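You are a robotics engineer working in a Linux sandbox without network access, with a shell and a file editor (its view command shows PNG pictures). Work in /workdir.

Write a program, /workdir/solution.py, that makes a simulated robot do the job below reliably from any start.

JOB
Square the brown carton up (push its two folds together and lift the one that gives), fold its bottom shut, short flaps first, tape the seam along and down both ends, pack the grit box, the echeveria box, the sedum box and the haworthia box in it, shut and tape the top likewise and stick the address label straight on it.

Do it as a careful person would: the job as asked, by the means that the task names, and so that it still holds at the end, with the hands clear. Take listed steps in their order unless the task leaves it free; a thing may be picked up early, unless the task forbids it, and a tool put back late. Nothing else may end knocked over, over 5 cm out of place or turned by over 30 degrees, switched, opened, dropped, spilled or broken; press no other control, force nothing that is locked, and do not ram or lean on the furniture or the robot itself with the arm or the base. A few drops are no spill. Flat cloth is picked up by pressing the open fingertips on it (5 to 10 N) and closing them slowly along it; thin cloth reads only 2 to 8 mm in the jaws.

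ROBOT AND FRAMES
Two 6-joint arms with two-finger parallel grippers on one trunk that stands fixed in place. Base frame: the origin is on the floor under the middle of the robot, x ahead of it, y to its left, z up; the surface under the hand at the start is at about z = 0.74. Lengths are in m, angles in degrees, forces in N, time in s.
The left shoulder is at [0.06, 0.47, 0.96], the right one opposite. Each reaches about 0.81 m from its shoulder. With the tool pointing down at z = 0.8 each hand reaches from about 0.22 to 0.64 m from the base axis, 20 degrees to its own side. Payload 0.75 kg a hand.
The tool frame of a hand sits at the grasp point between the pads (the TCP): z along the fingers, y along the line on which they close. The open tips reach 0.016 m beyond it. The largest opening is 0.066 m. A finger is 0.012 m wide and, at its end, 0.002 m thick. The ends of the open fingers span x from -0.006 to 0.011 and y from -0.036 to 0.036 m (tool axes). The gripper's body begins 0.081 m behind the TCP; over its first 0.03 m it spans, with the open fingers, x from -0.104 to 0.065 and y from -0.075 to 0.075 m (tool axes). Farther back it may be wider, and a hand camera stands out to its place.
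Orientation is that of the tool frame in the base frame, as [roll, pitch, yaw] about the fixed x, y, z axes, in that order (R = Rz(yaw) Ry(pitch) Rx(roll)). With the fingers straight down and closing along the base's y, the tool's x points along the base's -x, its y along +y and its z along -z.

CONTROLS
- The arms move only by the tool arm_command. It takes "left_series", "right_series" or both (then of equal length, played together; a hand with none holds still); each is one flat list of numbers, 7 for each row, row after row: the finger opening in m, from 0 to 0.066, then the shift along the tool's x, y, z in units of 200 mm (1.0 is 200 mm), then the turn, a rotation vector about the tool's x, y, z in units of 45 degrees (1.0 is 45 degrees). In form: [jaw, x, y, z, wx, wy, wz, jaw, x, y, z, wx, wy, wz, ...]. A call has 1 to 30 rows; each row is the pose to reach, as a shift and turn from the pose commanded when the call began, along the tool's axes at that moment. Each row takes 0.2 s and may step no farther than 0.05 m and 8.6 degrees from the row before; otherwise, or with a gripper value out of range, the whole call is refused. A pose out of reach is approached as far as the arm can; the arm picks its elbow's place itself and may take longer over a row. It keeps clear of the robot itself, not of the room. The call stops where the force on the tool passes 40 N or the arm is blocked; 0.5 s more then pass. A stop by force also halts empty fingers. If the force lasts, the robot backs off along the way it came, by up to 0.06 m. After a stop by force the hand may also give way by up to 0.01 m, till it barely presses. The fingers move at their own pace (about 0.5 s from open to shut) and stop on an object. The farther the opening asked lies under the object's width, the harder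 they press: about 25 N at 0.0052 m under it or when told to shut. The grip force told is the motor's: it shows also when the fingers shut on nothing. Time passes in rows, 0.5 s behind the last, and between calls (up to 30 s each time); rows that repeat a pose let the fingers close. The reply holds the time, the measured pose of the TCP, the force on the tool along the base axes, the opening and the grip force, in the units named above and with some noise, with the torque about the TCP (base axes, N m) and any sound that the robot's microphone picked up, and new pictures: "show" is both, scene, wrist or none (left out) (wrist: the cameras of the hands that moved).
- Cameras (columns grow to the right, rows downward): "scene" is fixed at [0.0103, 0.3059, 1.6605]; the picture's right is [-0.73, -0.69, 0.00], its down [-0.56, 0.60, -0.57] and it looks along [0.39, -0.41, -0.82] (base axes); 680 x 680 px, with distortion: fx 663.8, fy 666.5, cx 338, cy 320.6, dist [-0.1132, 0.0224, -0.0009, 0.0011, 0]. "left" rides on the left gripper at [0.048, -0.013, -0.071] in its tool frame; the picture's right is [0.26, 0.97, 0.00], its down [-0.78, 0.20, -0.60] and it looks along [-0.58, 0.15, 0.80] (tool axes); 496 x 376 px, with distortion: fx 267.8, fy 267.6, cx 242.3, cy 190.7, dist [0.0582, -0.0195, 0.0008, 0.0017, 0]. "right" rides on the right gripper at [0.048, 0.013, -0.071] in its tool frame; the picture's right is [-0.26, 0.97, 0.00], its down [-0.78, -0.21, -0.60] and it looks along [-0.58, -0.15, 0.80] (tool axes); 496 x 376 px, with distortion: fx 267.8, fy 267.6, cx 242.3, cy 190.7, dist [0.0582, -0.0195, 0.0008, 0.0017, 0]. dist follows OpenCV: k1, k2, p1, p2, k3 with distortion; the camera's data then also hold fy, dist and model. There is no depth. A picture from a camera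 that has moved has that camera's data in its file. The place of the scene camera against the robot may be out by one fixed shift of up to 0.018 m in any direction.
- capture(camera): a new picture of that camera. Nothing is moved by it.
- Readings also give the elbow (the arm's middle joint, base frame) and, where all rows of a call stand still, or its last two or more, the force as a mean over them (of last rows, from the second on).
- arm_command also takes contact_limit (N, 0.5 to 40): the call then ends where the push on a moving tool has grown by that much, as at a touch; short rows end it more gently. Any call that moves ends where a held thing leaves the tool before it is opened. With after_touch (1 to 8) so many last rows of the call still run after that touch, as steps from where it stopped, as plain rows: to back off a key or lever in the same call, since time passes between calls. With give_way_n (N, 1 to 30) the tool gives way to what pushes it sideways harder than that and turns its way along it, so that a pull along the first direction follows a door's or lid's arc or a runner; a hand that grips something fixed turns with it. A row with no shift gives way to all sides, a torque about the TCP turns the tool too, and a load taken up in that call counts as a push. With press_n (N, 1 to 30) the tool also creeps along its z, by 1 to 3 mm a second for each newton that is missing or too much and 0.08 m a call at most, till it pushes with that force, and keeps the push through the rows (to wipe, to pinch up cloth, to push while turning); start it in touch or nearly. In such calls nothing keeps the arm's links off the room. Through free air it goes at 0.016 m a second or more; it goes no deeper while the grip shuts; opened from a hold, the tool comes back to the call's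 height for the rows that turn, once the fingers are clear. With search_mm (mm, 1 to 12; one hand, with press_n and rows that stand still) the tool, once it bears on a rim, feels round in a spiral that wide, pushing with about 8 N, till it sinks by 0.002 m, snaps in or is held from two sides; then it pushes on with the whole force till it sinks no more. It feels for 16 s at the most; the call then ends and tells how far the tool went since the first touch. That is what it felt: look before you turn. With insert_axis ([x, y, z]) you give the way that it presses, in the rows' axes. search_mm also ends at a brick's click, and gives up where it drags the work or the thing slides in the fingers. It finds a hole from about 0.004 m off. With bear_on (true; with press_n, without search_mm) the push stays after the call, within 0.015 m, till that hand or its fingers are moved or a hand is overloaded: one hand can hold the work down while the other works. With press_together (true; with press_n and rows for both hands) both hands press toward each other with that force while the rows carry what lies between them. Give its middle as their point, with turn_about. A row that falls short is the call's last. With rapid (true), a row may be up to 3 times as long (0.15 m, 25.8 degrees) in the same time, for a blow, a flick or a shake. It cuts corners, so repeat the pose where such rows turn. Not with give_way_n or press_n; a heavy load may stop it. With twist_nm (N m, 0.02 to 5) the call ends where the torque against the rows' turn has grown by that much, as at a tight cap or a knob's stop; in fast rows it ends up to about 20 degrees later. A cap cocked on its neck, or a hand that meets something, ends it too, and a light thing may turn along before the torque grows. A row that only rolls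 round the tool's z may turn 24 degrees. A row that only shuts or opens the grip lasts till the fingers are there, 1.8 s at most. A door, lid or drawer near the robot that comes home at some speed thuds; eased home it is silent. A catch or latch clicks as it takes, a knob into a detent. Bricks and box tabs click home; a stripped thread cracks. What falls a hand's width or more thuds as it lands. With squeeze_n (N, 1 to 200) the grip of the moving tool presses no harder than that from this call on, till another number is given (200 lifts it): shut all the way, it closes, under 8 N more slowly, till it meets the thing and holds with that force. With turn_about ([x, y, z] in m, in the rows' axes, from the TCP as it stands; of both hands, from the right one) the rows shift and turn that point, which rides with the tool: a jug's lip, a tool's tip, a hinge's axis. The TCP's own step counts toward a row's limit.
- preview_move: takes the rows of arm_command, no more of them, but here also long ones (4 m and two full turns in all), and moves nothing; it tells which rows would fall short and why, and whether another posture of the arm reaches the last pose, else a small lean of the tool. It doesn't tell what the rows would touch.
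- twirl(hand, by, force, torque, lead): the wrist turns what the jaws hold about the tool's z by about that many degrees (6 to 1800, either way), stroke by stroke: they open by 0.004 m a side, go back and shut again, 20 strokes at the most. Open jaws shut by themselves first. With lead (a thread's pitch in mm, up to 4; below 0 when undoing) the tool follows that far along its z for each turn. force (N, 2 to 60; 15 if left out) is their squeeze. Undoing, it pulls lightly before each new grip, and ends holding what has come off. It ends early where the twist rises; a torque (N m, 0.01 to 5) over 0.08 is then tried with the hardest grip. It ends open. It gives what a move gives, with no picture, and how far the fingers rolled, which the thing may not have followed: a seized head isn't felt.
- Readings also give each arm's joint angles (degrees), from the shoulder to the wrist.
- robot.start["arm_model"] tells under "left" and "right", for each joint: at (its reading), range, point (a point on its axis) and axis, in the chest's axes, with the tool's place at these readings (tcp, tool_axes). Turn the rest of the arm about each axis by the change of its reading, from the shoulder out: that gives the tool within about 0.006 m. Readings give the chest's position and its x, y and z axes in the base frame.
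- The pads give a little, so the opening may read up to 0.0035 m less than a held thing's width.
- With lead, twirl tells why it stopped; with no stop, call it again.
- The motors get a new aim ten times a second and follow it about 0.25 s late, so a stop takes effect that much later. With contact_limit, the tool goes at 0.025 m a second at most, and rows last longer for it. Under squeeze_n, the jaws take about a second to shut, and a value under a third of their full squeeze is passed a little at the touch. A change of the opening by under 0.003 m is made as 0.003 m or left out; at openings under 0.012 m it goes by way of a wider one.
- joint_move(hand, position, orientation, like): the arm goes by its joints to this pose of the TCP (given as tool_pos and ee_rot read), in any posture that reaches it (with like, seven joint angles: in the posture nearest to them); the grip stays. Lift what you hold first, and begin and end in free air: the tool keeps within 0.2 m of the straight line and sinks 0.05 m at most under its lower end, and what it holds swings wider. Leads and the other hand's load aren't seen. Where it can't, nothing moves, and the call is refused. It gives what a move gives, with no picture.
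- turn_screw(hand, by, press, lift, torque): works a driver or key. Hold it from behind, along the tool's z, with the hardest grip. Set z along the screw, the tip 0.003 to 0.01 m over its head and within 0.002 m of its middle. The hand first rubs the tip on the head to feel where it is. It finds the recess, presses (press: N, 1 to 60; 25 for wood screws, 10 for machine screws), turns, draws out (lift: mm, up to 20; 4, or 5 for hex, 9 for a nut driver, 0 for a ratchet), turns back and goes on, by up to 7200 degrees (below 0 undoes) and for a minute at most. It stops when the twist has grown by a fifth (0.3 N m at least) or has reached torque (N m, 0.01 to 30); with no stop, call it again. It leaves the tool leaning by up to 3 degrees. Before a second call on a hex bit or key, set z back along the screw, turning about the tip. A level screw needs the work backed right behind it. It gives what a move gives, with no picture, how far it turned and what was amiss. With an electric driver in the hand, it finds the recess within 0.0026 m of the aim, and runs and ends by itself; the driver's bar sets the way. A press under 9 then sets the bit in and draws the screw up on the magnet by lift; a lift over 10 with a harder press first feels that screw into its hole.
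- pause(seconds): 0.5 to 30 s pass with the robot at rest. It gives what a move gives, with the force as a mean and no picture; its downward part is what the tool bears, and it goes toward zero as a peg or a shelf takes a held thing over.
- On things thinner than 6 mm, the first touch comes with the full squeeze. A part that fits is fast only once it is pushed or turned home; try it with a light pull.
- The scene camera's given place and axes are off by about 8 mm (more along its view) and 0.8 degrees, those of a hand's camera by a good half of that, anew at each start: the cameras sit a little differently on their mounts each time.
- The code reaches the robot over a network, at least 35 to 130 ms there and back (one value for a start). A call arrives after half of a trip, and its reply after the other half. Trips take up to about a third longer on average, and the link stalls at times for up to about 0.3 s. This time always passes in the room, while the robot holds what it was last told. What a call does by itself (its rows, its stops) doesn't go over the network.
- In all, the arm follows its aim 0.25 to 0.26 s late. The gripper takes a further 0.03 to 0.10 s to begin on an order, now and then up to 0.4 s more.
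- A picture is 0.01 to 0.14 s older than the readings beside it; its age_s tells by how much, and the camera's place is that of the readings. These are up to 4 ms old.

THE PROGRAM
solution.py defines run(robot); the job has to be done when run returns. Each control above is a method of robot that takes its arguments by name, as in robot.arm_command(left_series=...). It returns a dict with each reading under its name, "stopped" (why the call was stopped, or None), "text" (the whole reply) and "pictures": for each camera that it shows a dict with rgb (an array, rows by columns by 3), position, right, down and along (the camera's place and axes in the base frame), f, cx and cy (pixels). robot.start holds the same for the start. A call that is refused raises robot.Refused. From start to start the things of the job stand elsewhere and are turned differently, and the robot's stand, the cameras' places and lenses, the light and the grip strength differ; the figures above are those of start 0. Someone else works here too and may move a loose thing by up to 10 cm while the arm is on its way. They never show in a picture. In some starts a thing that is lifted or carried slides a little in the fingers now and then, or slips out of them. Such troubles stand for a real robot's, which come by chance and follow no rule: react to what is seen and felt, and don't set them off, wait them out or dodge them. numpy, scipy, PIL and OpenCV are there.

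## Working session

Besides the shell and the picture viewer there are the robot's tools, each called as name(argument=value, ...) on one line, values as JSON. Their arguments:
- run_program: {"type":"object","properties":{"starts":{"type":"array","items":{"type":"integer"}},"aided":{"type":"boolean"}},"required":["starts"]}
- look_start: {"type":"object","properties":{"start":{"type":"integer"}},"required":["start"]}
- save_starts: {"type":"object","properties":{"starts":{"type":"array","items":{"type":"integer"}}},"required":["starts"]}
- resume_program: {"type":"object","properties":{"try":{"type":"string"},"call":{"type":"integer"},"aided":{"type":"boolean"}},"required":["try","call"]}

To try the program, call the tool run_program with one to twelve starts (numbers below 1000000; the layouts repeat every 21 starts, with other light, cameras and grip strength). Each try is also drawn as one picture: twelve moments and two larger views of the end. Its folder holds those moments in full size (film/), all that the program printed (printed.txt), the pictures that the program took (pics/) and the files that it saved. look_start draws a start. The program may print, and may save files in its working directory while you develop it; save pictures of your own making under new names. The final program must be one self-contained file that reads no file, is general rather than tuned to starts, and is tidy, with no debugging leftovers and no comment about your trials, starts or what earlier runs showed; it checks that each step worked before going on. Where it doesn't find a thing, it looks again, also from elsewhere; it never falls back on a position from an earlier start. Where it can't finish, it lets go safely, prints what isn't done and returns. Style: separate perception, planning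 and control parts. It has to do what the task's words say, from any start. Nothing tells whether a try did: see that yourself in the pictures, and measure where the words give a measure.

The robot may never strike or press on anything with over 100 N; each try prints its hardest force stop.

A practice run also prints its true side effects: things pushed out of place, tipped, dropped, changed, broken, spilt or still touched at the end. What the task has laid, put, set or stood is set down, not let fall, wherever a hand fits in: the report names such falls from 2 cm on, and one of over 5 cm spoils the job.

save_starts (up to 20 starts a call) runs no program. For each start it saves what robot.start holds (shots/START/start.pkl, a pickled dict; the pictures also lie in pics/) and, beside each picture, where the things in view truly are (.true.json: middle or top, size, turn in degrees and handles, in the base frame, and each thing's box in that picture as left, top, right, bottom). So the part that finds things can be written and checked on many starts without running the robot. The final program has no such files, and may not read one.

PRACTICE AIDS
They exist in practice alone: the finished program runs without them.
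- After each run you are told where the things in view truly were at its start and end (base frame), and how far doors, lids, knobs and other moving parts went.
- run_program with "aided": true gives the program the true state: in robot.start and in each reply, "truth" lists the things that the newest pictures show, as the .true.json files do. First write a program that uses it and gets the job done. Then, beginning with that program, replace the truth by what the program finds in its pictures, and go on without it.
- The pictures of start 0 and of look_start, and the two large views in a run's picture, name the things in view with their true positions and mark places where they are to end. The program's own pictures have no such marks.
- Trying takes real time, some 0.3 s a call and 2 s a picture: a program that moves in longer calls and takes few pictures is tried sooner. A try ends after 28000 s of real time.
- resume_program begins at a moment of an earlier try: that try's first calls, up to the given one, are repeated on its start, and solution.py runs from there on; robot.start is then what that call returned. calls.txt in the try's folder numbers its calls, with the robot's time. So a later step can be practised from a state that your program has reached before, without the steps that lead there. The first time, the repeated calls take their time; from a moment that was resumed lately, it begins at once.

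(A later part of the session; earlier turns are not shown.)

```bash
cd /workdir && sed -n 1,320p src/5_job.py
```

```text
# ----------------------------------------------------------------------------
# The job
# ----------------------------------------------------------------------------

def check(condition, trouble):
    if not condition:
        raise Failure(trouble)


class Worker:
    """Moving about, looking, and keeping track of the things."""

    def __init__(self, robot):
        self.arms = Arms(robot, Calibration())
        self.scene = Scene()

    @property
    def things(self):
        return self.scene.things

    @property
    def carton(self):
        return self.scene.carton

    @property
    def rim(self):
        return self.scene.carton.rim

    def set_flaps(self, angles):
        self.scene.carton = self.carton.with_flaps(angles)

    def blocks(self, *without):
        unknown = [] if self.scene.table else [Block(vec(0.5, 0, 0.78), np.eye(3), vec(0.6, 1.6, 0.08))]
        return BACKDROP + unknown + self.scene.blocks(*without)

    def room(self, hand):
        return Room(self.blocks(), self.arms.spheres(OTHER[hand]))

    def idle(self, hands=HANDS):
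        """Those of the hands that neither hold nor press on anything."""
        return [hand for hand in hands
                if not self.arms.load[hand].weight and not self.arms.goal(hand).push.any()]

    def reach(self, hand, way, *without, shoo=False):
        """Bring the hand to the start of the way, in the posture that follows it best.
        With `shoo`, the other hand makes room for it."""
        q = posture_for(hand, way)
        check(q is not None, f"the {hand} arm cannot follow its way from {np.round(way[0].p, 2)}")
        if way[0].jaw != self.arms.goal(hand).jaw:
            self.arms.grip(hand, way[0].jaw, rows=1)
        other = self.arms.spheres(OTHER[hand])
        if shoo and Room([], other).gap(*self.arms.spheres(hand, q), table=False) < 0.02:
            self.park(OTHER[hand])
        self.arms.travel(hand, q, self.blocks(*without))

    def park(self, *hands):
        for hand in self.idle(hands or HANDS):
            if np.abs(self.arms.state[hand].q - PARKED[hand]).max() > 5:
                self.arms.travel(hand, PARKED[hand], self.blocks())

    def view_from(self, hand, goal):
        """The hand's view from a pose, in a list that is empty where there is no such pose."""
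        if goal is None:
            return []
        self.reach(hand, [goal], shoo=True)
        return [self.arms.view(hand)]

    def look_at(self, target, aside=0):
        """Views of a place from the idle hands and from the scene camera."""
        views = []
        for hand in self.idle():
            room = Room(self.blocks()) if self.idle([OTHER[hand]]) else self.room(hand)
            views += self.view_from(hand, best_viewpoint(hand, target, aside, room))
        return views + [self.arms.view("scene")]

    def overview(self, turn=0):
        """Views of the whole table."""
        views = []
        for hand, x, y, azimuth, dip, distance in OVERVIEWS:
            self.park(OTHER[hand])
            goal = viewpoint(vec(x, y, TABLE), azimuth + turn, dip, distance)
            if self.idle([hand]) and merit(hand, [goal], self.room(hand)) > 0:
                views += self.view_from(hand, goal)
        self.park()
        return views + [self.arms.view("scene")]

    def survey(self):
        """Calibrate the arms and the cameras, and find everything."""
        arms, scene, views, wide = self.arms, self.scene, [], []
        self.park()
        for hand in HANDS:
            for q in SURVEY[hand]:
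                arms.travel(hand, vec(*q), self.blocks())
                views.append(arms.view(hand))
                wide.append(arms.view("scene"))
            self.park(hand)
        views += [max(wide, key=lambda view: view.free.mean())] + self.overview()
        check(arms.calibration.solve(views), "the pictures share too few features to calibrate by")
        arms.calibration.balance(views)
        for hand in HANDS:
            arms.rest_here(hand)
        scene.table = find_table(views)
        for name in ("flat", "gun", "label", *reversed(BOX_SIZES)):
            if not scene.find(name, views):
                self.search(name)

    def search(self, name):
        """Look for a thing round its last place, and then all over the table."""
        if name in self.things:
            views = self.look_at(self.things[name].centre)
            if self.scene.find(name, self.scene.uncluttered(views), 0.13):
                return
        for turn in (0, 25, -25):
            if self.scene.find(name, self.scene.uncluttered(self.overview(turn))):
                return
        raise Failure(f"the {name} cannot be found")

    def see_carton(self, *others):
        """Find the carton as it is thought to be, or in one of the other states."""
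        for aside in (0, 30, -30):
            views = self.look_at(vec(*self.carton.pose[:2], TABLE + 0.1), aside)
            cover = self.scene.cover(views)
            carton, sureness = max((find_carton(cover, carton) for carton in (self.carton, *others)),
                                   key=lambda found: cover.score(found[0].plates()))
            if sureness > 1:
                self.scene.carton = carton
                for name in self.scene.update(views):
                    with suppress(Failure):
                        self.search(name)
                return views
        raise Failure("the carton cannot be found")

    def arrive(self, ways):
        """Bring the hands to the starts of their ways, with an idle one out of the way."""
        for hand in HANDS:
            if hand not in ways:
                self.park(hand)
        for k, (hand, way) in enumerate(ways.items()):
            self.reach(hand, way, shoo=k == 0)

    def shows_at(self, name, views):
        """The thing as the views show it at its known place; None if they do not."""
        seen, sureness = self.scene.refit(name, self.scene.uncluttered(views))
        stayed = is_near(pose_of(seen), pose_of(self.things[name]), 0.012, 5 if name == "flat" else 10)
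        return seen if sureness > 1 and stayed else None

    def approach(self, name, **ways):
        """Bring the hands to their ways' starts and look at the thing from there.
        False if the thing is no longer where the ways were planned for."""
        self.arrive(ways)
        planned, cameras = self.things[name], (*HANDS, "scene") if name == "flat" else ways
        if seen := self.shows_at(name, map(self.arms.view, cameras)):
            self.things[name] = planned if name == "flat" else seen
            return True
        self.search(name)
        if not is_near(pose_of(self.things[name]), pose_of(planned), 0.008, 3 if name == "flat" else 6):
            return False
        self.arrive(ways)
        return True

    def holds(self, hand, width):
        return width - 0.006 < self.arms.opening(hand) < min(width + 0.012, OPEN - 0.004)

    def let_go(self, hand, *way, jaw=OPEN):
        self.arms.grip(hand, jaw)
        self.arms.load[hand] = Load()
        self.arms.end_trail(hand)
        self.arms.move(**{hand: [replace(goal, jaw=jaw) for goal in way]}, speed=0.1)
        self.arms.end_trail(hand)


class BoxSteps(Worker):
    """Putting boxes aside and packing them."""
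    held_box = None         # the hand, the name and the grasp

    def boxes(self):
        return [name for name in BOX_SIZES if name in self.things]

    def surround(self, hand, name, grasp):
        """Bring the open fingers down round the box; False if it is no longer there."""
        arms = self.arms
        for last in (False, True):
            if not self.approach(name, **{hand: grasp.way(self.things[name])}):
                break
            way = grasp.way(self.things[name])
            arms.move(**{hand: way}, speed=0.08)
            if arms.lag(hand)[2] > -0.012 and (last or self.shows_at(name, [arms.view(hand)])):
                return True
            arms.move(**{hand: way[0]}, speed=0.08)
        return False

    def take_box(self, hand, name, grasp):
        """Lift the box; False if it was not where it had been, or did not stay in the fingers.
        Fingers that come at it far askew only draw it round, for a better grasp."""
        if not self.surround(hand, name, grasp):
            return False
        arms, box = self.arms, self.things[name]
        above, down = (replace(goal, jaw=0.0) for goal in grasp.way(box))
        opening = arms.grip(hand, 0.0, BOX_SQUEEZE, 6)
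        if grasp.askew > 15:
            nearer = down.shifted((above.p - down.p) * vec(0.25, 0.25, 0))
            arms.move(**{hand: [nearer.shifted(0.006 * UP), nearer]}, speed=0.02)
        elif opening > box.size[1] - 0.008:
            held = grasp.held(box.size)
            arms.load[hand] = Load(1.2, held.centre, outline=held.lattice())
            self.held_box = hand, name, grasp
            arms.end_trail(hand)
            arms.move(**{hand: grasp.lift(box)}, speed=0.08)
            arms.end_trail(hand)
            if self.holds(hand, box.size[1]):
                return True
        elif abs(opening - box.size[2]) < 0.004:
            self.things[name] = on_its_side(box)
        self.held_box = None
        self.let_go(hand, above)
        self.search(name)
        return False

    def put_box(self, way, jaw=OPEN, anyhow=False):
        """Set the held box down at the way's end, or `anyhow` where it meets something on the way.
        False if it was lost before."""
        hand, name, _ = self.held_box
        arms, way, width = self.arms, [replace(goal, jaw=0.0) for goal in way], self.things[name].size[1]
        self.reach(hand, way, name)
        if self.holds(hand, width):
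            arms.move(**{hand: way[:-1]}, speed=0.1)
            if anyhow:
                arms.lower(hand, way[-1], 10)
            else:
                arms.move(**{hand: way[-1].shifted(-0.002 * UP)}, speed=0.05)
                check(arms.lag(hand)[2] > -0.015, f"the {name} box does not go down to its place")
        else:
            way = way[:1] * 2
        held, self.held_box = self.holds(hand, width), None
        self.let_go(hand, *way[-2::-1], jaw=jaw)
        return held

    def put_box_back(self):
        if self.held_box:
            _, name, grasp = self.held_box
            self.put_box(grasp.way(self.things[name]), anyhow=True)

    def transfer(self, name, spots, obstacles):
        """Take a box to the best of the rated spots; False if no hand can."""
        plan = best_transfer(self.things[name], spots, Room(obstacles))
        if plan is not None and self.take_box(plan[0], name, plan[1]):
            if self.put_box(plan[1].settled().way(plan[2])):
                self.things[name] = plan[2]
            else:
                self.search(name)
        return plan is not None

    def put_one_aside(self, area):
        """Take one box out of the area, or from where the carton will bar it; False if none is there."""
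        later = Carton("upright", pose_of(WORK_PLACE), 0, SPREAD_FLAPS).plates()
        for name in self.boxes():
            box, others = self.things[name], self.blocks(name, "flat", "carton")
            if (clash(area, [box], 0.005)
                    or not any(rated_grasps(hand, box, MOVING_GRASPS, Room(others + later))
                               for hand in HANDS)):
                for barred in (self.blocks(name, "flat") + area + later, self.blocks(name) + [box]):
                    if self.transfer(name, spare_spots(box, self.scene.table, Room(barred)),
                                     self.blocks(name)):
                        return True
        return False

    def make_way(self, box):
        """Look at the boxes anew, and put aside the one nearest to this place; False if no hand can."""
        for other in self.boxes():
            self.search(other)
        barred = Room(self.blocks() + [replace(box, size=box.size + 0.1)])
        nearest = sorted(self.boxes(), key=lambda other: norm(self.things[other].centre - box.centre))
        return any(self.transfer(other, spare_spots(self.things[other], self.scene.table, barred),
                                 self.blocks(other)) for other in nearest)

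    def clear(self, area):
        for _ in range(6):
            if not clash(area, [self.things[name] for name in self.boxes()], 0.005):
                return
            self.put_one_aside(area)
        raise Failure("a box stays in the way")

    def hand_over(self, name):
        """Bring a box to where the right hand can pack it, or a step nearer to that."""
        box, others, table = self.things[name], self.blocks(name), self.scene.table
        spots = handover_spots(box.size, table, Room(others))
        if not spots:
            self.see_carton()
            check(self.make_way(standing_at(HANDOVER_PLACE, box.size)), "there is no room beside the carton")
        elif not self.transfer(name, spots, others):
            check(self.transfer(name, spare_spots(box, table, Room(others + [box])), others)
                  or self.make_way(box), f"no hand can take the {name} box")

    def pack(self, name):
        for _ in range(6):
            box, others = self.things[name], self.blocks(name)
            grasps = rated_grasps("right", box, PACKING_GRASPS, Room(others))
            if not grasps:
                self.hand_over(name)
            elif self.take_box("right", name, grasps[0][1]):
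                way = packing_way(self.rim, list(BOX_SIZES).index(name), grasps[0][1].held(box.size))
                if self.is_packed(name, self.put_box(way, box.size[1] + 0.008)):
                    del self.things[name]
                    return
        raise Failure(f"the {name} box could not be packed")

    def is_packed(self, name, set_down):
        """Whether the box shows in the carton, or was set down there and shows nowhere else."""
        above = viewpoint(self.rim.at(0, 0, -0.05), self.rim.yaw + 90, 82, 0.28, 24)
        if (box_share(self.arms.view("right"), name, self.rim) > 0.42
                or box_share(*self.view_from("right", above), name, self.rim) > 0.42):
            return True
        try:
            self.search(name)
        except Failure:
            check(set_down, f"the {name} box is lost")
            return True
        return False
```

```bash
cd /workdir && sed -n 320,770p src/5_job.py
```

```text
class CartonSteps(BoxSteps):
    """Squaring, folding and turning the carton."""
    base = None             # where its lower wall lay when it opened

    def begin(self, **ways):
        """Bring the hands to the starts of their ways, and see that the carton has stayed."""
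        self.arrive(ways)
        planned = self.carton.pose
        cover = self.scene.cover([self.arms.view(name) for name in (*ways, "scene")])
        seen, sureness = find_carton(cover, self.carton, rigid=True)
        if sureness < 1 or not is_near(seen.pose, planned, 0.012, 5):
            self.see_carton()
            check(is_near(self.carton.pose, planned, 0.008, 4), "the carton has moved")
            self.arrive(ways)

    def place_flat(self):
        """Clear the table's middle and draw the flat carton there."""
        effort = 0.02
        for _ in range(12):
            flat = self.things["flat"]
            place = squaring_place(flat, gun_blocks(self.things["gun"]) + [feeder_of(self.things["label"])],
                                   [self.things[name] for name in self.boxes()], effort)
            if place is None:
                break
            if self.put_one_aside(squaring_lane(lower_wall(place)) + slide_track(flat, place) + WORK_AREA):
                continue
            if place is flat:
                return
            ways = sliding_ways(flat, place, Room(self.blocks("flat")))
            if self.approach("flat", **ways):
                for part, speed in ((slice(2), 0.1), (slice(2, 6), 0.03), (slice(6, 7), 0.1)):
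                    self.arms.move(**{hand: way[part] for hand, way in ways.items()}, speed=speed, spin=12)
                self.things["flat"], effort = place, 2 * effort
                self.search("flat")
        raise Failure("there is no room to square the carton")

    def open_flat(self, jaw, force):
        """Push the folds together and lift the right one, if it gives."""
        arms = self.arms
        self.place_flat()
        base = lower_wall(self.things["flat"])
        legs = pushing_legs(base, jaw)
        whole = legs + [lifting_leg(base, jaw, (20, 55, 90)), dict(right=overbending_ways(base)[0])]
        if not self.approach("flat", **{hand: goals_of(whole, hand) for hand in HANDS}):
            return
        arms.perform(legs)
        tips = [(arms.pose(hand).tip - base.centre) @ base.R for hand in HANDS]
        base = self.base = replace(base, centre=base.at((tips[0][0] + tips[1][0] - WIDTH) / 2, 0, 0))
        span = norm(tips[1] - tips[0])
        if span > FLAT[0] - 0.008:
            arms.move(**lifting_leg(base, jaw, (5, 6, 6.5, 7, 12, 20, 28), force))
        if 0.006 < span - norm(arms.pose("right").tip - arms.pose("left").tip) < 0.035:
            del self.things["flat"]
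            self.raise_fold(base, 34)
        else:
            arms.move(left=fold_stop(base, 0, jaw), right=fold_pusher(base, 0.27, 0.012, 0), speed=0.03)
            arms.move(right=[fold_pusher(base, 0.285, z, 0) for z in (0.012, 0.09)], speed=0.06)
            arms.move(left=leaving_stop(arms.goal("left"), base), speed=0.08)
            self.search("flat")

    def raise_fold(self, base, start):
        """Begins with the hands at the folds and the carton open to the angle `start`."""
        arms, (bend, off) = self.arms, overbending_ways(base)
        self.scene.carton = Carton("lying", pose_of(base))
        angles = [start] + [angle for angle in (40, 48, 55, 60, 70, 78, 84, 90, 93) if angle > start]
        arms.move(**lifting_leg(base, arms.goal("left").jaw, angles))
        arms.move(left=leaving_stop(arms.goal("left"), base), speed=0.05)
        self.park("left")
        arms.move(right=bend, speed=0.03)
        arms.pause(12)
        arms.move(right=off, speed=0.04)
        arms.end_trail("right")
        self.see_carton()

    def reopen(self):
        """Raise the fold of a carton that has sagged back."""
        seen = standing_at(self.carton.pose, np.zeros(3))
        seen = replace(seen, centre=seen.at(WIDTH / 2 * sin(self.carton.skew), 0, 0))
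        back = np.clip((self.base.centre - seen.centre) @ seen.R[:, 0], 0, 0.12)
        base, start = replace(seen, centre=seen.at(back, 0, 0)), min(84 + self.carton.skew, 75)
        self.clear(squaring_lane(seen))
        legs = catching_legs(seen, base, start)
        whole = legs + [lifting_leg(base, 0.0037, (start, 90)), dict(right=overbending_ways(base)[0])]
        self.begin(**{hand: goals_of(whole, hand) for hand in HANDS})
        self.arms.perform(legs)
        self.raise_fold(base, start)

    def square(self):
        for jaw, force in ((0.0037, 15), (0.003, 20), (0.0045, 20), (0.0037, 22)):
            if self.carton is None:
                self.open_flat(jaw, force)
        check(self.carton, "the flat carton does not open")
        if self.carton.skew < -7:
            self.reopen()
        check(abs(self.carton.skew) < 10, "the carton is not square")

    def stand(self):
        if self.carton.stance != "lying":
            return
        self.clear(WORK_AREA)
        arms, lying = self.arms, self.carton
        enter, carry, leave = standing_ways(self.rim, WORK_PLACE)
        self.begin(right=enter + carry + leave)
        arms.move(right=enter[1:], speed=0.08)
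        check(arms.grip("right", 0.0) > 0.001, "the fingers have missed the carton's wall")
        arms.move(right=carry[:-1], speed=0.08, spin=25)
        arms.move(right=carry[-1], speed=0.03)
        self.scene.carton = Carton("bottom up", pose_of(WORK_PLACE), lying.skew)
        self.let_go("right", *leave, jaw=0.03)
        self.see_carton(lying)
        check(self.carton.stance != "lying", "the carton does not stand")

    def centre_carton(self, plan=None):
        """Slide the standing carton back to the work place, if it has left that
        or the ways that `plan` gives for its rim are out of reach."""
        place = pose_of(WORK_PLACE)
        if is_near(self.carton.pose, place, 0.022, 8) and (plan is None or are_in_reach(plan(self.rim))):
            return
        self.clear(WORK_AREA)
        ways = {hand: shifting_way(hand, self.carton.pose, place, Room(self.blocks("carton")))
                for hand in HANDS}
        self.begin(**ways)
        self.arms.move(**ways, speed=0.04, spin=15)
        self.scene.carton = replace(self.carton, pose=place)
        self.see_carton()
        check(is_near(self.carton.pose, place, 0.025, 10), "the carton is not at the work place")

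    def fold_short_flaps(self):
        if max(self.carton.flaps[FAR], self.carton.flaps[NEAR]) > 30:
            return
        self.centre_carton(short_flap_ways)
        arms, ways = self.arms, short_flap_ways(self.rim)
        self.begin(**ways)
        arms.move(**{hand: ways[hand][1] for hand in HANDS})
        arms.move(**{hand: ways[hand][2:-3] for hand in HANDS}, speed=0.06)
        arms.pause(10)
        arms.move(**{hand: ways[hand][-3:] for hand in HANDS}, speed=0.06)
        unfolded = self.carton
        self.scene.carton = replace(unfolded.with_flaps({RIGHT: 75, LEFT: 75}), least=(55, -60, 55, -60))
        cover = self.scene.cover(self.see_carton())
        if max(cover.upright_share(self.carton, side) for side in (RIGHT, LEFT)) > 0.5:
            self.scene.carton = replace(unfolded, pose=self.carton.pose)
            raise Failure("a short flap still stands up")

    def fold_far_flap(self):
        """Ends with the left hand holding that flap over the short ones."""
        arms, rim, start = self.arms, self.rim, self.carton.flaps[FAR]
        enter = [flap_pinch(rim, start, 0.05, back) for back in (0.07, 0)]
        fold = [flap_pinch(rim, angle, 0.0) for angle in np.linspace(start, 39, 5)]
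        further = [flap_pinch(rim, angle, 0.0) for angle in (52, 65)]
        wedge = wedge_way(rim)[:3 if max(start, self.carton.flaps[NEAR]) < 30 else 1]
        self.begin(left=enter + fold + further, right=wedge)
        arms.move(left=enter, speed=0.06)
        arms.move(right=wedge, speed=0.06)
        check(arms.grip("left", 0.0) > 0.001, "the fingers have missed the far flap")
        arms.move(left=fold, speed=0.04, spin=20)
        arms.move(right=wedge[::-1], speed=0.08)
        arms.move(left=further, speed=0.04, spin=20)
        self.set_flaps({FAR: 65})

    def fold_near_flap(self):
        """Ends with the right hand holding that flap down, and the left one free."""
        arms, rim, pinch = self.arms, self.rim, self.arms.goal("left")
        braced = not self.idle(["left"])
        near = near_flap_way(rim, min(self.carton.flaps[NEAR], 55), braced)
        self.reach("right", near, shoo=True)
        arms.move(right=near[1])
        if braced:
            arms.move(right=near[2:-1], left=[against(pinch, goal) for goal in near[2:-1]], speed=0.05)
            arms.move(left=flap_pinch(rim, 42, 0.0), spin=20)
            self.let_go("left", flap_pinch(rim, 42, 0.02, 0.07), jaw=0.02)
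        else:
            arms.move(right=near[2:-1], speed=0.05)
        self.set_flaps({FAR: 40, NEAR: 90})
        return near[-1]

    def fold_long_flaps(self):
        """Ends with the left hand holding both flaps down."""
        arms = self.arms
        self.centre_carton(taping_ways)
        if min(self.carton.flaps[FAR], self.carton.flaps[NEAR]) < 30:
            self.fold_far_flap()
        away, press = self.fold_near_flap(), seam_press_way(self.rim)
        self.reach("left", press + steady_way(self.rim), shoo=True)
        arms.move(left=press, speed=0.08)
        arms.move(right=away)
        self.set_flaps(dict.fromkeys(range(4), 90))
        views = self.look_at(self.rim.at(0, 0, -0.03))
        flaps = find_carton(self.scene.cover(views), self.carton, rigid=self.carton.taped > 0)[0].flaps
        check(abs(arms.lag("left")[2]) < 0.012 and min(flaps[FAR], flaps[NEAR]) > 70,
              "the flaps do not lie flat")
        seen, sureness = find_carton(self.scene.cover(views + [arms.view("left")]), self.carton, rigid=True)
        self.scene.carton = replace(seen if sureness > 1 else self.carton, least=(45,) * 4)

    def turn_over(self):
        if self.carton.stance != "bottom up":
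            return
        self.centre_carton()
        self.clear(WORK_AREA)
        ways, before = turning_ways(self.rim, WORK_PLACE), self.carton
        self.begin(**{hand: [goal for way in ways.values() for goal in way[hand]] for hand in HANDS})
        for name, way in ways.items():
            self.arms.move(**way, speed=0.025 if name in ("clamp", "down") else 0.07, spin=30)
        self.scene.carton = Carton("upright", pose_of(WORK_PLACE))
        views = self.see_carton()
        if tape_share(views, self.rim, -1, np.linspace(0.065, 0.085, 4)) == 0:
            self.scene.carton = replace(before, pose=self.carton.pose)
            raise Failure("the carton has not turned over")

    def spread_flaps(self):
        self.centre_carton(spreading_ways)
        arms, ways = self.arms, spreading_ways(self.rim)
        self.begin(**ways)
        arms.move(**{hand: ways[hand][1] for hand in HANDS}, speed=0.08)
        arms.lead(6, **{hand: ways[hand][2:-2] for hand in HANDS})
        arms.pause(5)
        arms.move(**{hand: ways[hand][-2:] for hand in HANDS}, speed=0.06)
        self.scene.carton = replace(self.carton, flaps=SPREAD_FLAPS)
        self.see_carton()
        check(is_near(self.carton.pose, pose_of(WORK_PLACE), 0.045, 15), "the carton has slid round")
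        check(self.carton.flaps[FAR] < -13 and self.carton.flaps[NEAR] < -25, "a long flap still stands up")


class SealingSteps(CartonSteps):
    """Taping and labelling."""
    held_gun = None         # in the tool's axes
    gun_home = None

    def take_gun(self):
        arms = self.arms
        for _ in range(4):
            if self.approach("gun", right=gun_lift(gun_grip(self.things["gun"]))[::-1]):
                up = gun_lift(gun_grip(self.things["gun"]))
                arms.move(right=up[::-1], speed=0.08)
                arms.grip("right", 0.0, rows=5)
                if self.holds("right", 0.022):
                    break
                self.let_go("right", *up[1:], jaw=0.045)
                self.search("gun")
        else:
            raise Failure("the fingers do not get hold of the tape gun")
        self.gun_home = self.gun_home or self.things["gun"]
        self.hold_gun(gripped_gun())
        arms.end_trail("right")
        arms.move(right=[replace(goal, jaw=0.0) for goal in up], speed=0.04)

    def hold_gun(self, held):
        self.held_gun = held
        outline = np.vstack([block.lattice(0.07) for block in gun_blocks(held)])
        self.arms.load["right"] = Load(GUN_WEIGHT, held.at(*GUN_CENTRE), held.at(*ROLLER), outline)

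    def check_gun(self):
        if not self.holds("right", 0.022):
            self.held_gun, self.arms.load["right"] = None, Load()
            raise Failure("the tape gun has left the hand")

    def see_held_gun(self):
        """Hold the gun up beside the carton and see how it sits in the fingers."""
        self.check_gun()
        self.arms.glide("right", gun_goal(self.held_gun, self.rim, *TAPING["bring"][0]), self.blocks("gun"))
        self.check_gun()
        views = [self.arms.view(name) for name in ("left", "scene")]
        held, sureness = find_held_gun(views, self.arms.pose("right"), gripped_gun())
        if sureness > 1:
            self.hold_gun(held)

    def roll(self, lane, stretch, speed=0.04):
        self.arms.move(right=gun_way(self.held_gun, lane, *TAPING[stretch]), speed=speed, spin=20)
        self.check_gun()

    def roll_and_feel(self, lane, stretch):
        """Roll, and return the lane as it lies by the face that the roller has come to press on."""
        self.roll(lane, stretch)
        goal, moved = self.arms.goal("right"), 0.0
        along = unit(goal.push)
        for _ in range(3):
            step = np.clip(moved - self.arms.lag("right") @ along, -0.015, 0.02) - moved
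            if abs(step) < 0.002:
                break
            moved += step
            self.arms.move(right=replace(goal, p=goal.p + moved * along), speed=0.03)
        self.check_roller()
        return replace(lane, centre=lane.centre + moved * along)

    def put_gun_back(self):
        if self.held_gun is None:
            return
        self.check_gun()
        arms, up = self.arms, gun_lift(replace(gun_grip(self.gun_home), jaw=0.0))
        for goal in (gun_goal(self.held_gun, self.rim, *TAPING["bring"][0]), up[-1]):
            arms.glide("right", goal, self.blocks("gun"))
        arms.move(right=up[:0:-1], speed=0.06)
        arms.lower("right", up[0].shifted(0.002 * UP))
        self.check_gun()
        self.let_go("right", *up[1:], jaw=0.045)
        self.things["gun"], self.gun_home, self.held_gun = self.gun_home, None, None

    def check_roller(self):
        check(norm(self.arms.lag("right")) < 0.013, "the gun's roller has left its way")

    def roll_tape(self):
        """Begins with the left hand holding the flaps down."""
        arms, rim = self.arms, self.rim
        pressed, steady = arms.goal("left"), steady_way(rim)
        self.roll(rim, "bring", 0.12)
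        lane = self.roll_and_feel(rim, "start")
        lane = self.roll_and_feel(lane, "climb")
        self.roll(lane, "first half")
        self.check_roller()
        arms.move(left=[pressed.shifted(0.02 * UP), pressed.shifted(rim.way(-0.02, 0.06, 0.03), jaw=0.0)]
                  + steady, speed=0.08)
        arms.leave_by("left", 0.04 * UP)
        lane = self.roll_and_feel(lane, "second half")
        for deeper in (0, 0.005):
            arms.heard = ""
            self.roll(replace(lane, centre=lane.at(deeper, 0, 0)), "descend", 0.025)
            if "rip" in arms.heard:
                break
        arms.heard = ""
        self.roll(lane, "cut")
        if "snap" not in arms.heard:
            self.roll(lane, "cut deeper")
        self.scene.carton = replace(self.carton, taped=self.carton.taped + 1)
        self.roll(lane, "leave", 0.1)
        arms.move(left=steady[::-1], speed=0.08)
        arms.trail.clear()

    def bare_stretch(self):
        """Look where tape is missing; None if nowhere."""
        views = self.see_carton()
        views += self.view_from("right", end_viewpoint(self.rim, self.room("right")))
        for end, where in ((0, "along the seam"), (-1, "down the left end"), (1, "down the right end")):
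            share = tape_share(views, self.rim, end)
            if share is not None and share <= 0.7:
                return where
        return None

    def seal(self):
        if self.carton.taped and not self.bare_stretch():
            return
        self.fold_long_flaps()
        check(are_in_reach(taping_ways(self.rim)), "the carton has slid out of the gun's reach")
        self.take_gun()
        self.see_held_gun()
        try:
            self.roll_tape()
        except Failure:
            self.arms.leave_by("right", 0.08 * UP)
            raise
        self.put_gun_back()
        if where := self.bare_stretch():
            check(self.carton.taped > 2, f"the tape does not run {where}")
            print(f"Not done: the tape does not seem to run {where}.")

    def take_label(self):
        """Peel the label off; returns the ways to go on by."""
        arms, room = self.arms, Room(self.blocks("label", "feeder", "carton"))
        self.park("right")
        self.search("label")
        self.park("right")
        ways = max((label_ways(self.things["label"], self.rim, roll, twist)
                    for twist in (0, -10, -20, -30, -40) for roll in (-90, 90)),
                   key=lambda ways: min(merit("left", sum(ways.values(), []), room), 0.5))
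        self.reach("left", sum(ways.values(), []))
        arms.move(left=ways["enter"], speed=0.06)
        arms.grip("left", 0.0, rows=5)
        arms.move(left=ways["peel"], speed=0.04)
        return ways

    def stick_label(self):
        self.centre_carton()
        arms, ways, rim = self.arms, self.take_label(), self.rim
        arms.move(left=ways["bring"], speed=0.08)
        arms.move(left=ways["lay"], speed=0.03)
        self.reach("right", [label_press(rim, 0.03, 0.03, rise=0.06), label_press(rim, -0.04, 0.03)])
        arms.move(right=[label_press(rim, 0.03, 0.03, rise=0.01), label_press(rim, 0.03, 0.03)], speed=0.05)
        arms.move(left=ways["leave"], speed=0.03)
        arms.end_trail("left")
        arms.move(right=[label_press(rim, x, 0.03, rise=rise) for x, rise in
                         ((0.03, 0.012), (0, 0.012), (0, 0), (0, 0.012), (-0.038, 0.012), (-0.038, 0),
                          (-0.038, 0.06))], speed=0.05)
        views, rim = self.see_carton(), self.rim
        label, sureness = find_label(views, poses_round(rim.at(0, LABEL_SIDE, 0), 0.04, 0.005,
                                                        rim.yaw - 90 + np.arange(-30, 31, 5)),
                                     rim.centre[2] + CARD - TABLE)
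        check(sureness > 1, "the label is not on the carton")
        if abs(wrap(label.yaw - rim.yaw, 180)) < 80:
            print("The label sits askew.")


class Job(SealingSteps):
    """The steps in their order, each tried again where it fails."""

    def steps(self):
        return [("find the things", self.survey),
                ("square the carton up", self.square),
                ("stand it bottom up", self.stand),
                ("fold the short bottom flaps", self.fold_short_flaps),
                ("shut and tape the bottom", self.seal),
                ("turn the carton over", self.turn_over),
                ("spread the top flaps", self.spread_flaps),
                *((f"pack the {name} box", partial(self.pack, name)) for name in BOX_SIZES),
                ("see where the carton stands", self.see_carton),
                ("fold the short top flaps", self.fold_short_flaps),
                ("shut and tape the top", self.seal),
                ("stick the label on", self.stick_label),
                ("take the hands away", self.park)]

    def withdraw(self):
        """Back out of whatever the hands are at, and put back what they hold."""
        for action in (self.arms.retrace, self.put_box_back, self.put_gun_back, self.park):
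            try:
                action()
            except Exception as failure:
                print(f"While backing out, {failure}.")

    def review(self):
        """See how things stand after a failure, with empty hands."""
        self.put_box_back()
        self.put_gun_back()
        if self.carton:
            stood = Carton("bottom up", pose_of(WORK_PLACE), self.carton.skew)
            self.see_carton(*[stood] * (self.carton.stance == "lying"))
        elif "flat" in self.things:
            self.search("flat")
        if self.gun_home:
            self.search("gun")

    def attempt(self, what, step, tries=6):
        for k in range(tries):
            self.arms.trail.clear()
            try:
                if k:
                    self.review()
                step()
                return True
            except Exception as failure:
                print(f"Could not {what}: {failure}.")
                self.withdraw()
        return False


def run(robot):
    job = Job(robot)
    steps = job.steps()
    while steps and job.attempt(*steps[0]):
        del steps[0]
    print("Not done: " + "; ".join(what for what, _ in steps) + "." if steps else "The job is done.")
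```

View /workdir/runs/085_start77/film.png

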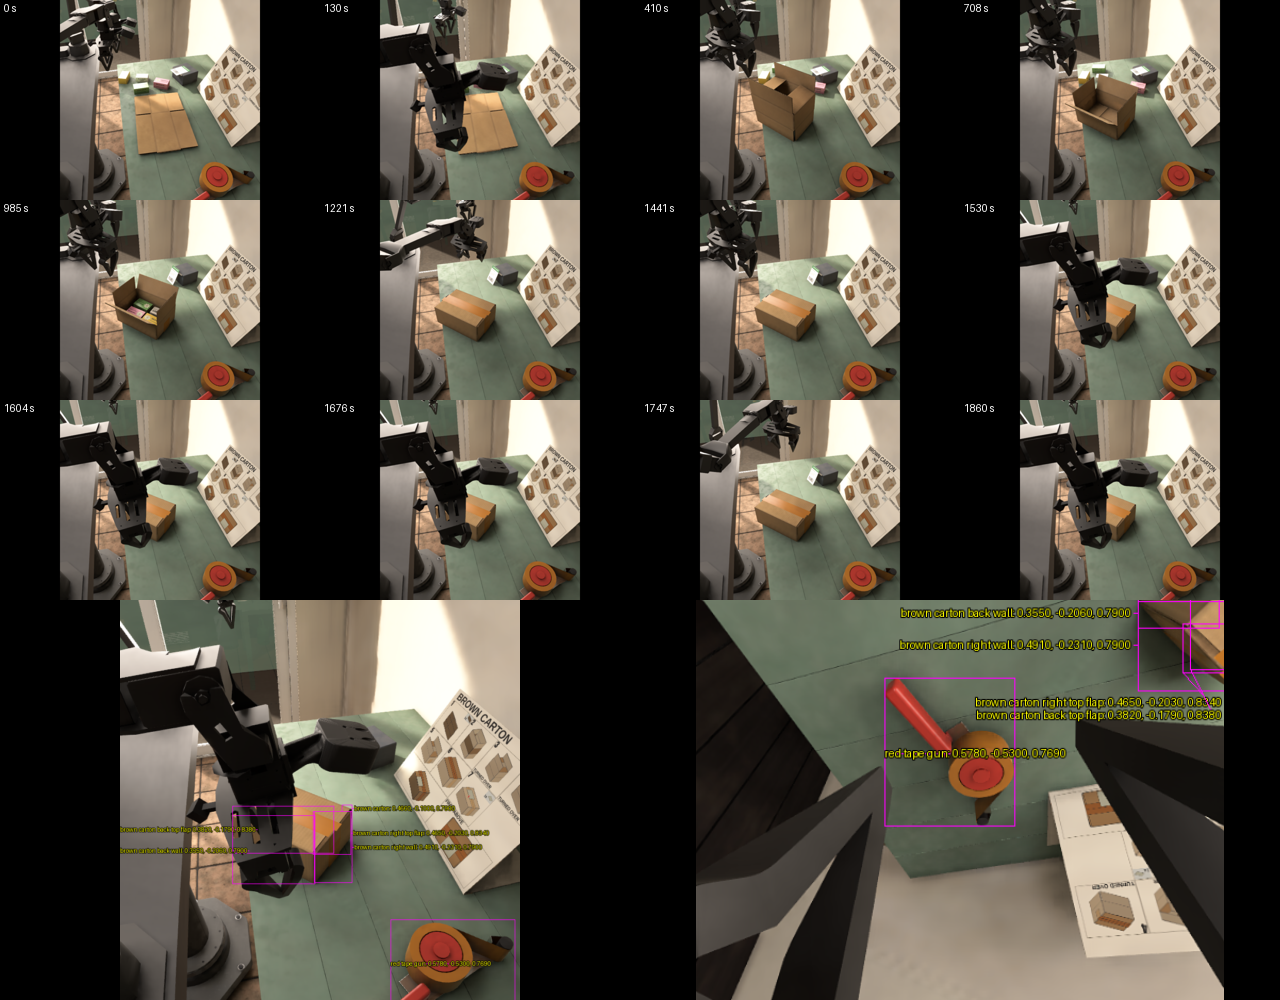

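```bash
cd /workdir && cat tmp/pv.py; cat tmp/cs.sh; cat go; cat lg; ls runs/085_start77; ls runs/085_start77/pics | tail -70 | tr '\n' ' '; tail -3 runs/085_start77/calls.txt | cut -c1-300
```

```text
"""pv.py RUN cols scale name... : raw pictures of a plain run"""
import sys, glob, cv2, numpy as np
d = glob.glob('/workdir/runs/%s*' % sys.argv[1])[0]; cols, sc = int(sys.argv[2]), float(sys.argv[3]); ims = []
for n in sys.argv[4:]:
    f = glob.glob(d + '/pics/%03d_*.png' % int(n))[0]; im = cv2.imread(f)
    s = sc * 376 / im.shape[0]; im = cv2.resize(im, None, fx=s, fy=s, interpolation=cv2.INTER_AREA if s < 1 else cv2.INTER_CUBIC)
    cv2.putText(im, f.split('/')[-1][:-4], (4, 14), 0, 0.5, (0, 255, 255), 1); ims.append(im)
H = max(i.shape[0] for i in ims); W = max(i.shape[1] for i in ims); M = np.zeros(((len(ims) + cols - 1) // cols * H, cols * W, 3), np.uint8)
for k, im in enumerate(ims): M[k // cols * H:k // cols * H + im.shape[0], k % cols * W:k % cols * W + im.shape[1]] = im
cv2.imwrite('/workdir/tmp/m.png', M)
#!/bin/sh
# cs RUN t0 t1 : compact call string of a plain run
awk -v a=$2 -v b=$3 '$2>a && $2<b {printf "%s", substr($4,1,1); if ($1%10==0) printf " %s/%d ", $1, $2}' /workdir/runs/$1/calls.txt; echo
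#!/bin/sh
cd /workdir && python3 dev/build.py dev/harness.py tmp/e.py && python3 dev/dry.py $1 2>&1 | tail -${2:-8}
#!/bin/sh
# lg RUN [from] [to] : compact log
awk -v a=${2:-0} -v b=${3:-99999} '($1+0>=a && $1+0<=b) || !/^[0-9]/' /workdir/runs/$1/log.txt | grep -v "^  \|^Trace\|MOVED brown\| take_box \| put_box \| let_go " | sed -E 's/ Z\[[^]]*\]//; s/ [0-9.]+s$//; s/(b|f|l|r)(b|t)f=/\1/g; s/ +/ /g; s/fold_//; s/_flaps//; s/roller //; s/find_//; s/\. / /g; s/\[ /[/' | cut -c1-150
calls.txt
film
film.png
pics
printed.txt
solution.py
812_scene.json 812_scene.png 813_left.json 813_left.png 819_right.json 819_right.png 826_left.json 826_left.png 827_scene.json 827_scene.png 857_left.json 857_left.png 864_right.json 864_right.png 865_scene.json 865_scene.png 870_right.json 870_right.png 876_left.json 876_left.png 881_right.json 881_right.png 882_scene.json 882_scene.png 889_right.json 889_right.png 893_right.json 893_right.png 896_right.json 896_right.png 902_left.json 902_left.png 905_left.json 905_left.png 909_left.json 909_left.png 913_scene.json 913_scene.png 917_right.json 917_right.png 921_right.json 921_right.png 924_right.json 924_right.png 931_left.json 931_left.png 934_left.json 934_left.png 938_left.json 938_left.png 942_scene.json 942_scene.png 965_left.json 965_left.png 970_right.json 970_right.png 971_scene.json 971_scene.png 980_left.json 980_left.png 983_right.json 983_right.png 984_scene.json 984_scene.png 988_left.json 988_left.png 993_right.json 993_right.png 994_scene.json 994_scene.png 1469 1856.9 s joint_move
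1470 1858.1 s joint_move
1471 1859.9 s joint_move
```

```bash
cd /workdir && tmp/cs.sh 085_start77 700 990; ls runs/085_start77/pics | grep png | sort -n | awk -F_ '$1>560 && $1<900' | tr '\n' ' '
```

```text
pcajjjpcc 500/708 jjpcjjpccj 510/721 jjjjpcapca 520/734 ajaaaajjjj 530/748 jjjjpcapca 540/760 ajjjjaaaap 550/776 cjjjjpcapc 560/787 aajjaaaajj 570/803 jajjjjjpca 580/814 pcajpcaaaj 590/826 jjjjaaaapc 600/843 jjjjpcapca 610/858 ajjaaaajjj 620/872 ajjjjjpcap 630/883 caajjjaaaa 640/900 pcjjjjjjjp 650/911 capcajpcaa 660/923 ajjjjjaaaa 670/938 jjjjajjjjj 680/949 pcapcaajjj 690/964 jaaaapcjjj 700/978 pcajjpccaj 710/988 
568_right.png 572_right.png 584_right.png 590_left.png 593_left.png 613_right.png 616_right.png 620_right.png 635_right.png 641_left.png 644_left.png 663_right.png 666_right.png 678_right.png 687_left.png 690_left.png 694_left.png 719_right.png 722_right.png 734_right.png 739_left.png 745_right.png 746_scene.png 755_left.png 756_right.png 757_scene.png 766_left.png 772_right.png 773_scene.png 781_left.png 782_right.png 783_scene.png 811_right.png 812_scene.png 813_left.png 819_right.png 826_left.png 827_scene.png 857_left.png 864_right.png 865_scene.png 870_right.png 876_left.png 881_right.png 882_scene.png 889_right.png 893_right.png 896_right.png 
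```

```bash
cd /workdir && ls runs/085_start77/pics | grep png | sort -n | awk -F_ '$1>490 && $1<570' | tr '\n' ' '; ./py tmp/pv.py 085_start77 4 0.8 $(ls runs/085_start77/pics | grep png | sort -n | awk -F_ '$1>510 && $1<750 {print $1}' | tail -24 | tr '\n' ' ')
```

```text
492_right.png 493_scene.png 508_left.png 509_right.png 510_scene.png 525_left.png 531_right.png 532_scene.png 536_left.png 540_right.png 541_scene.png 548_left.png 551_left.png 568_right.png 
```

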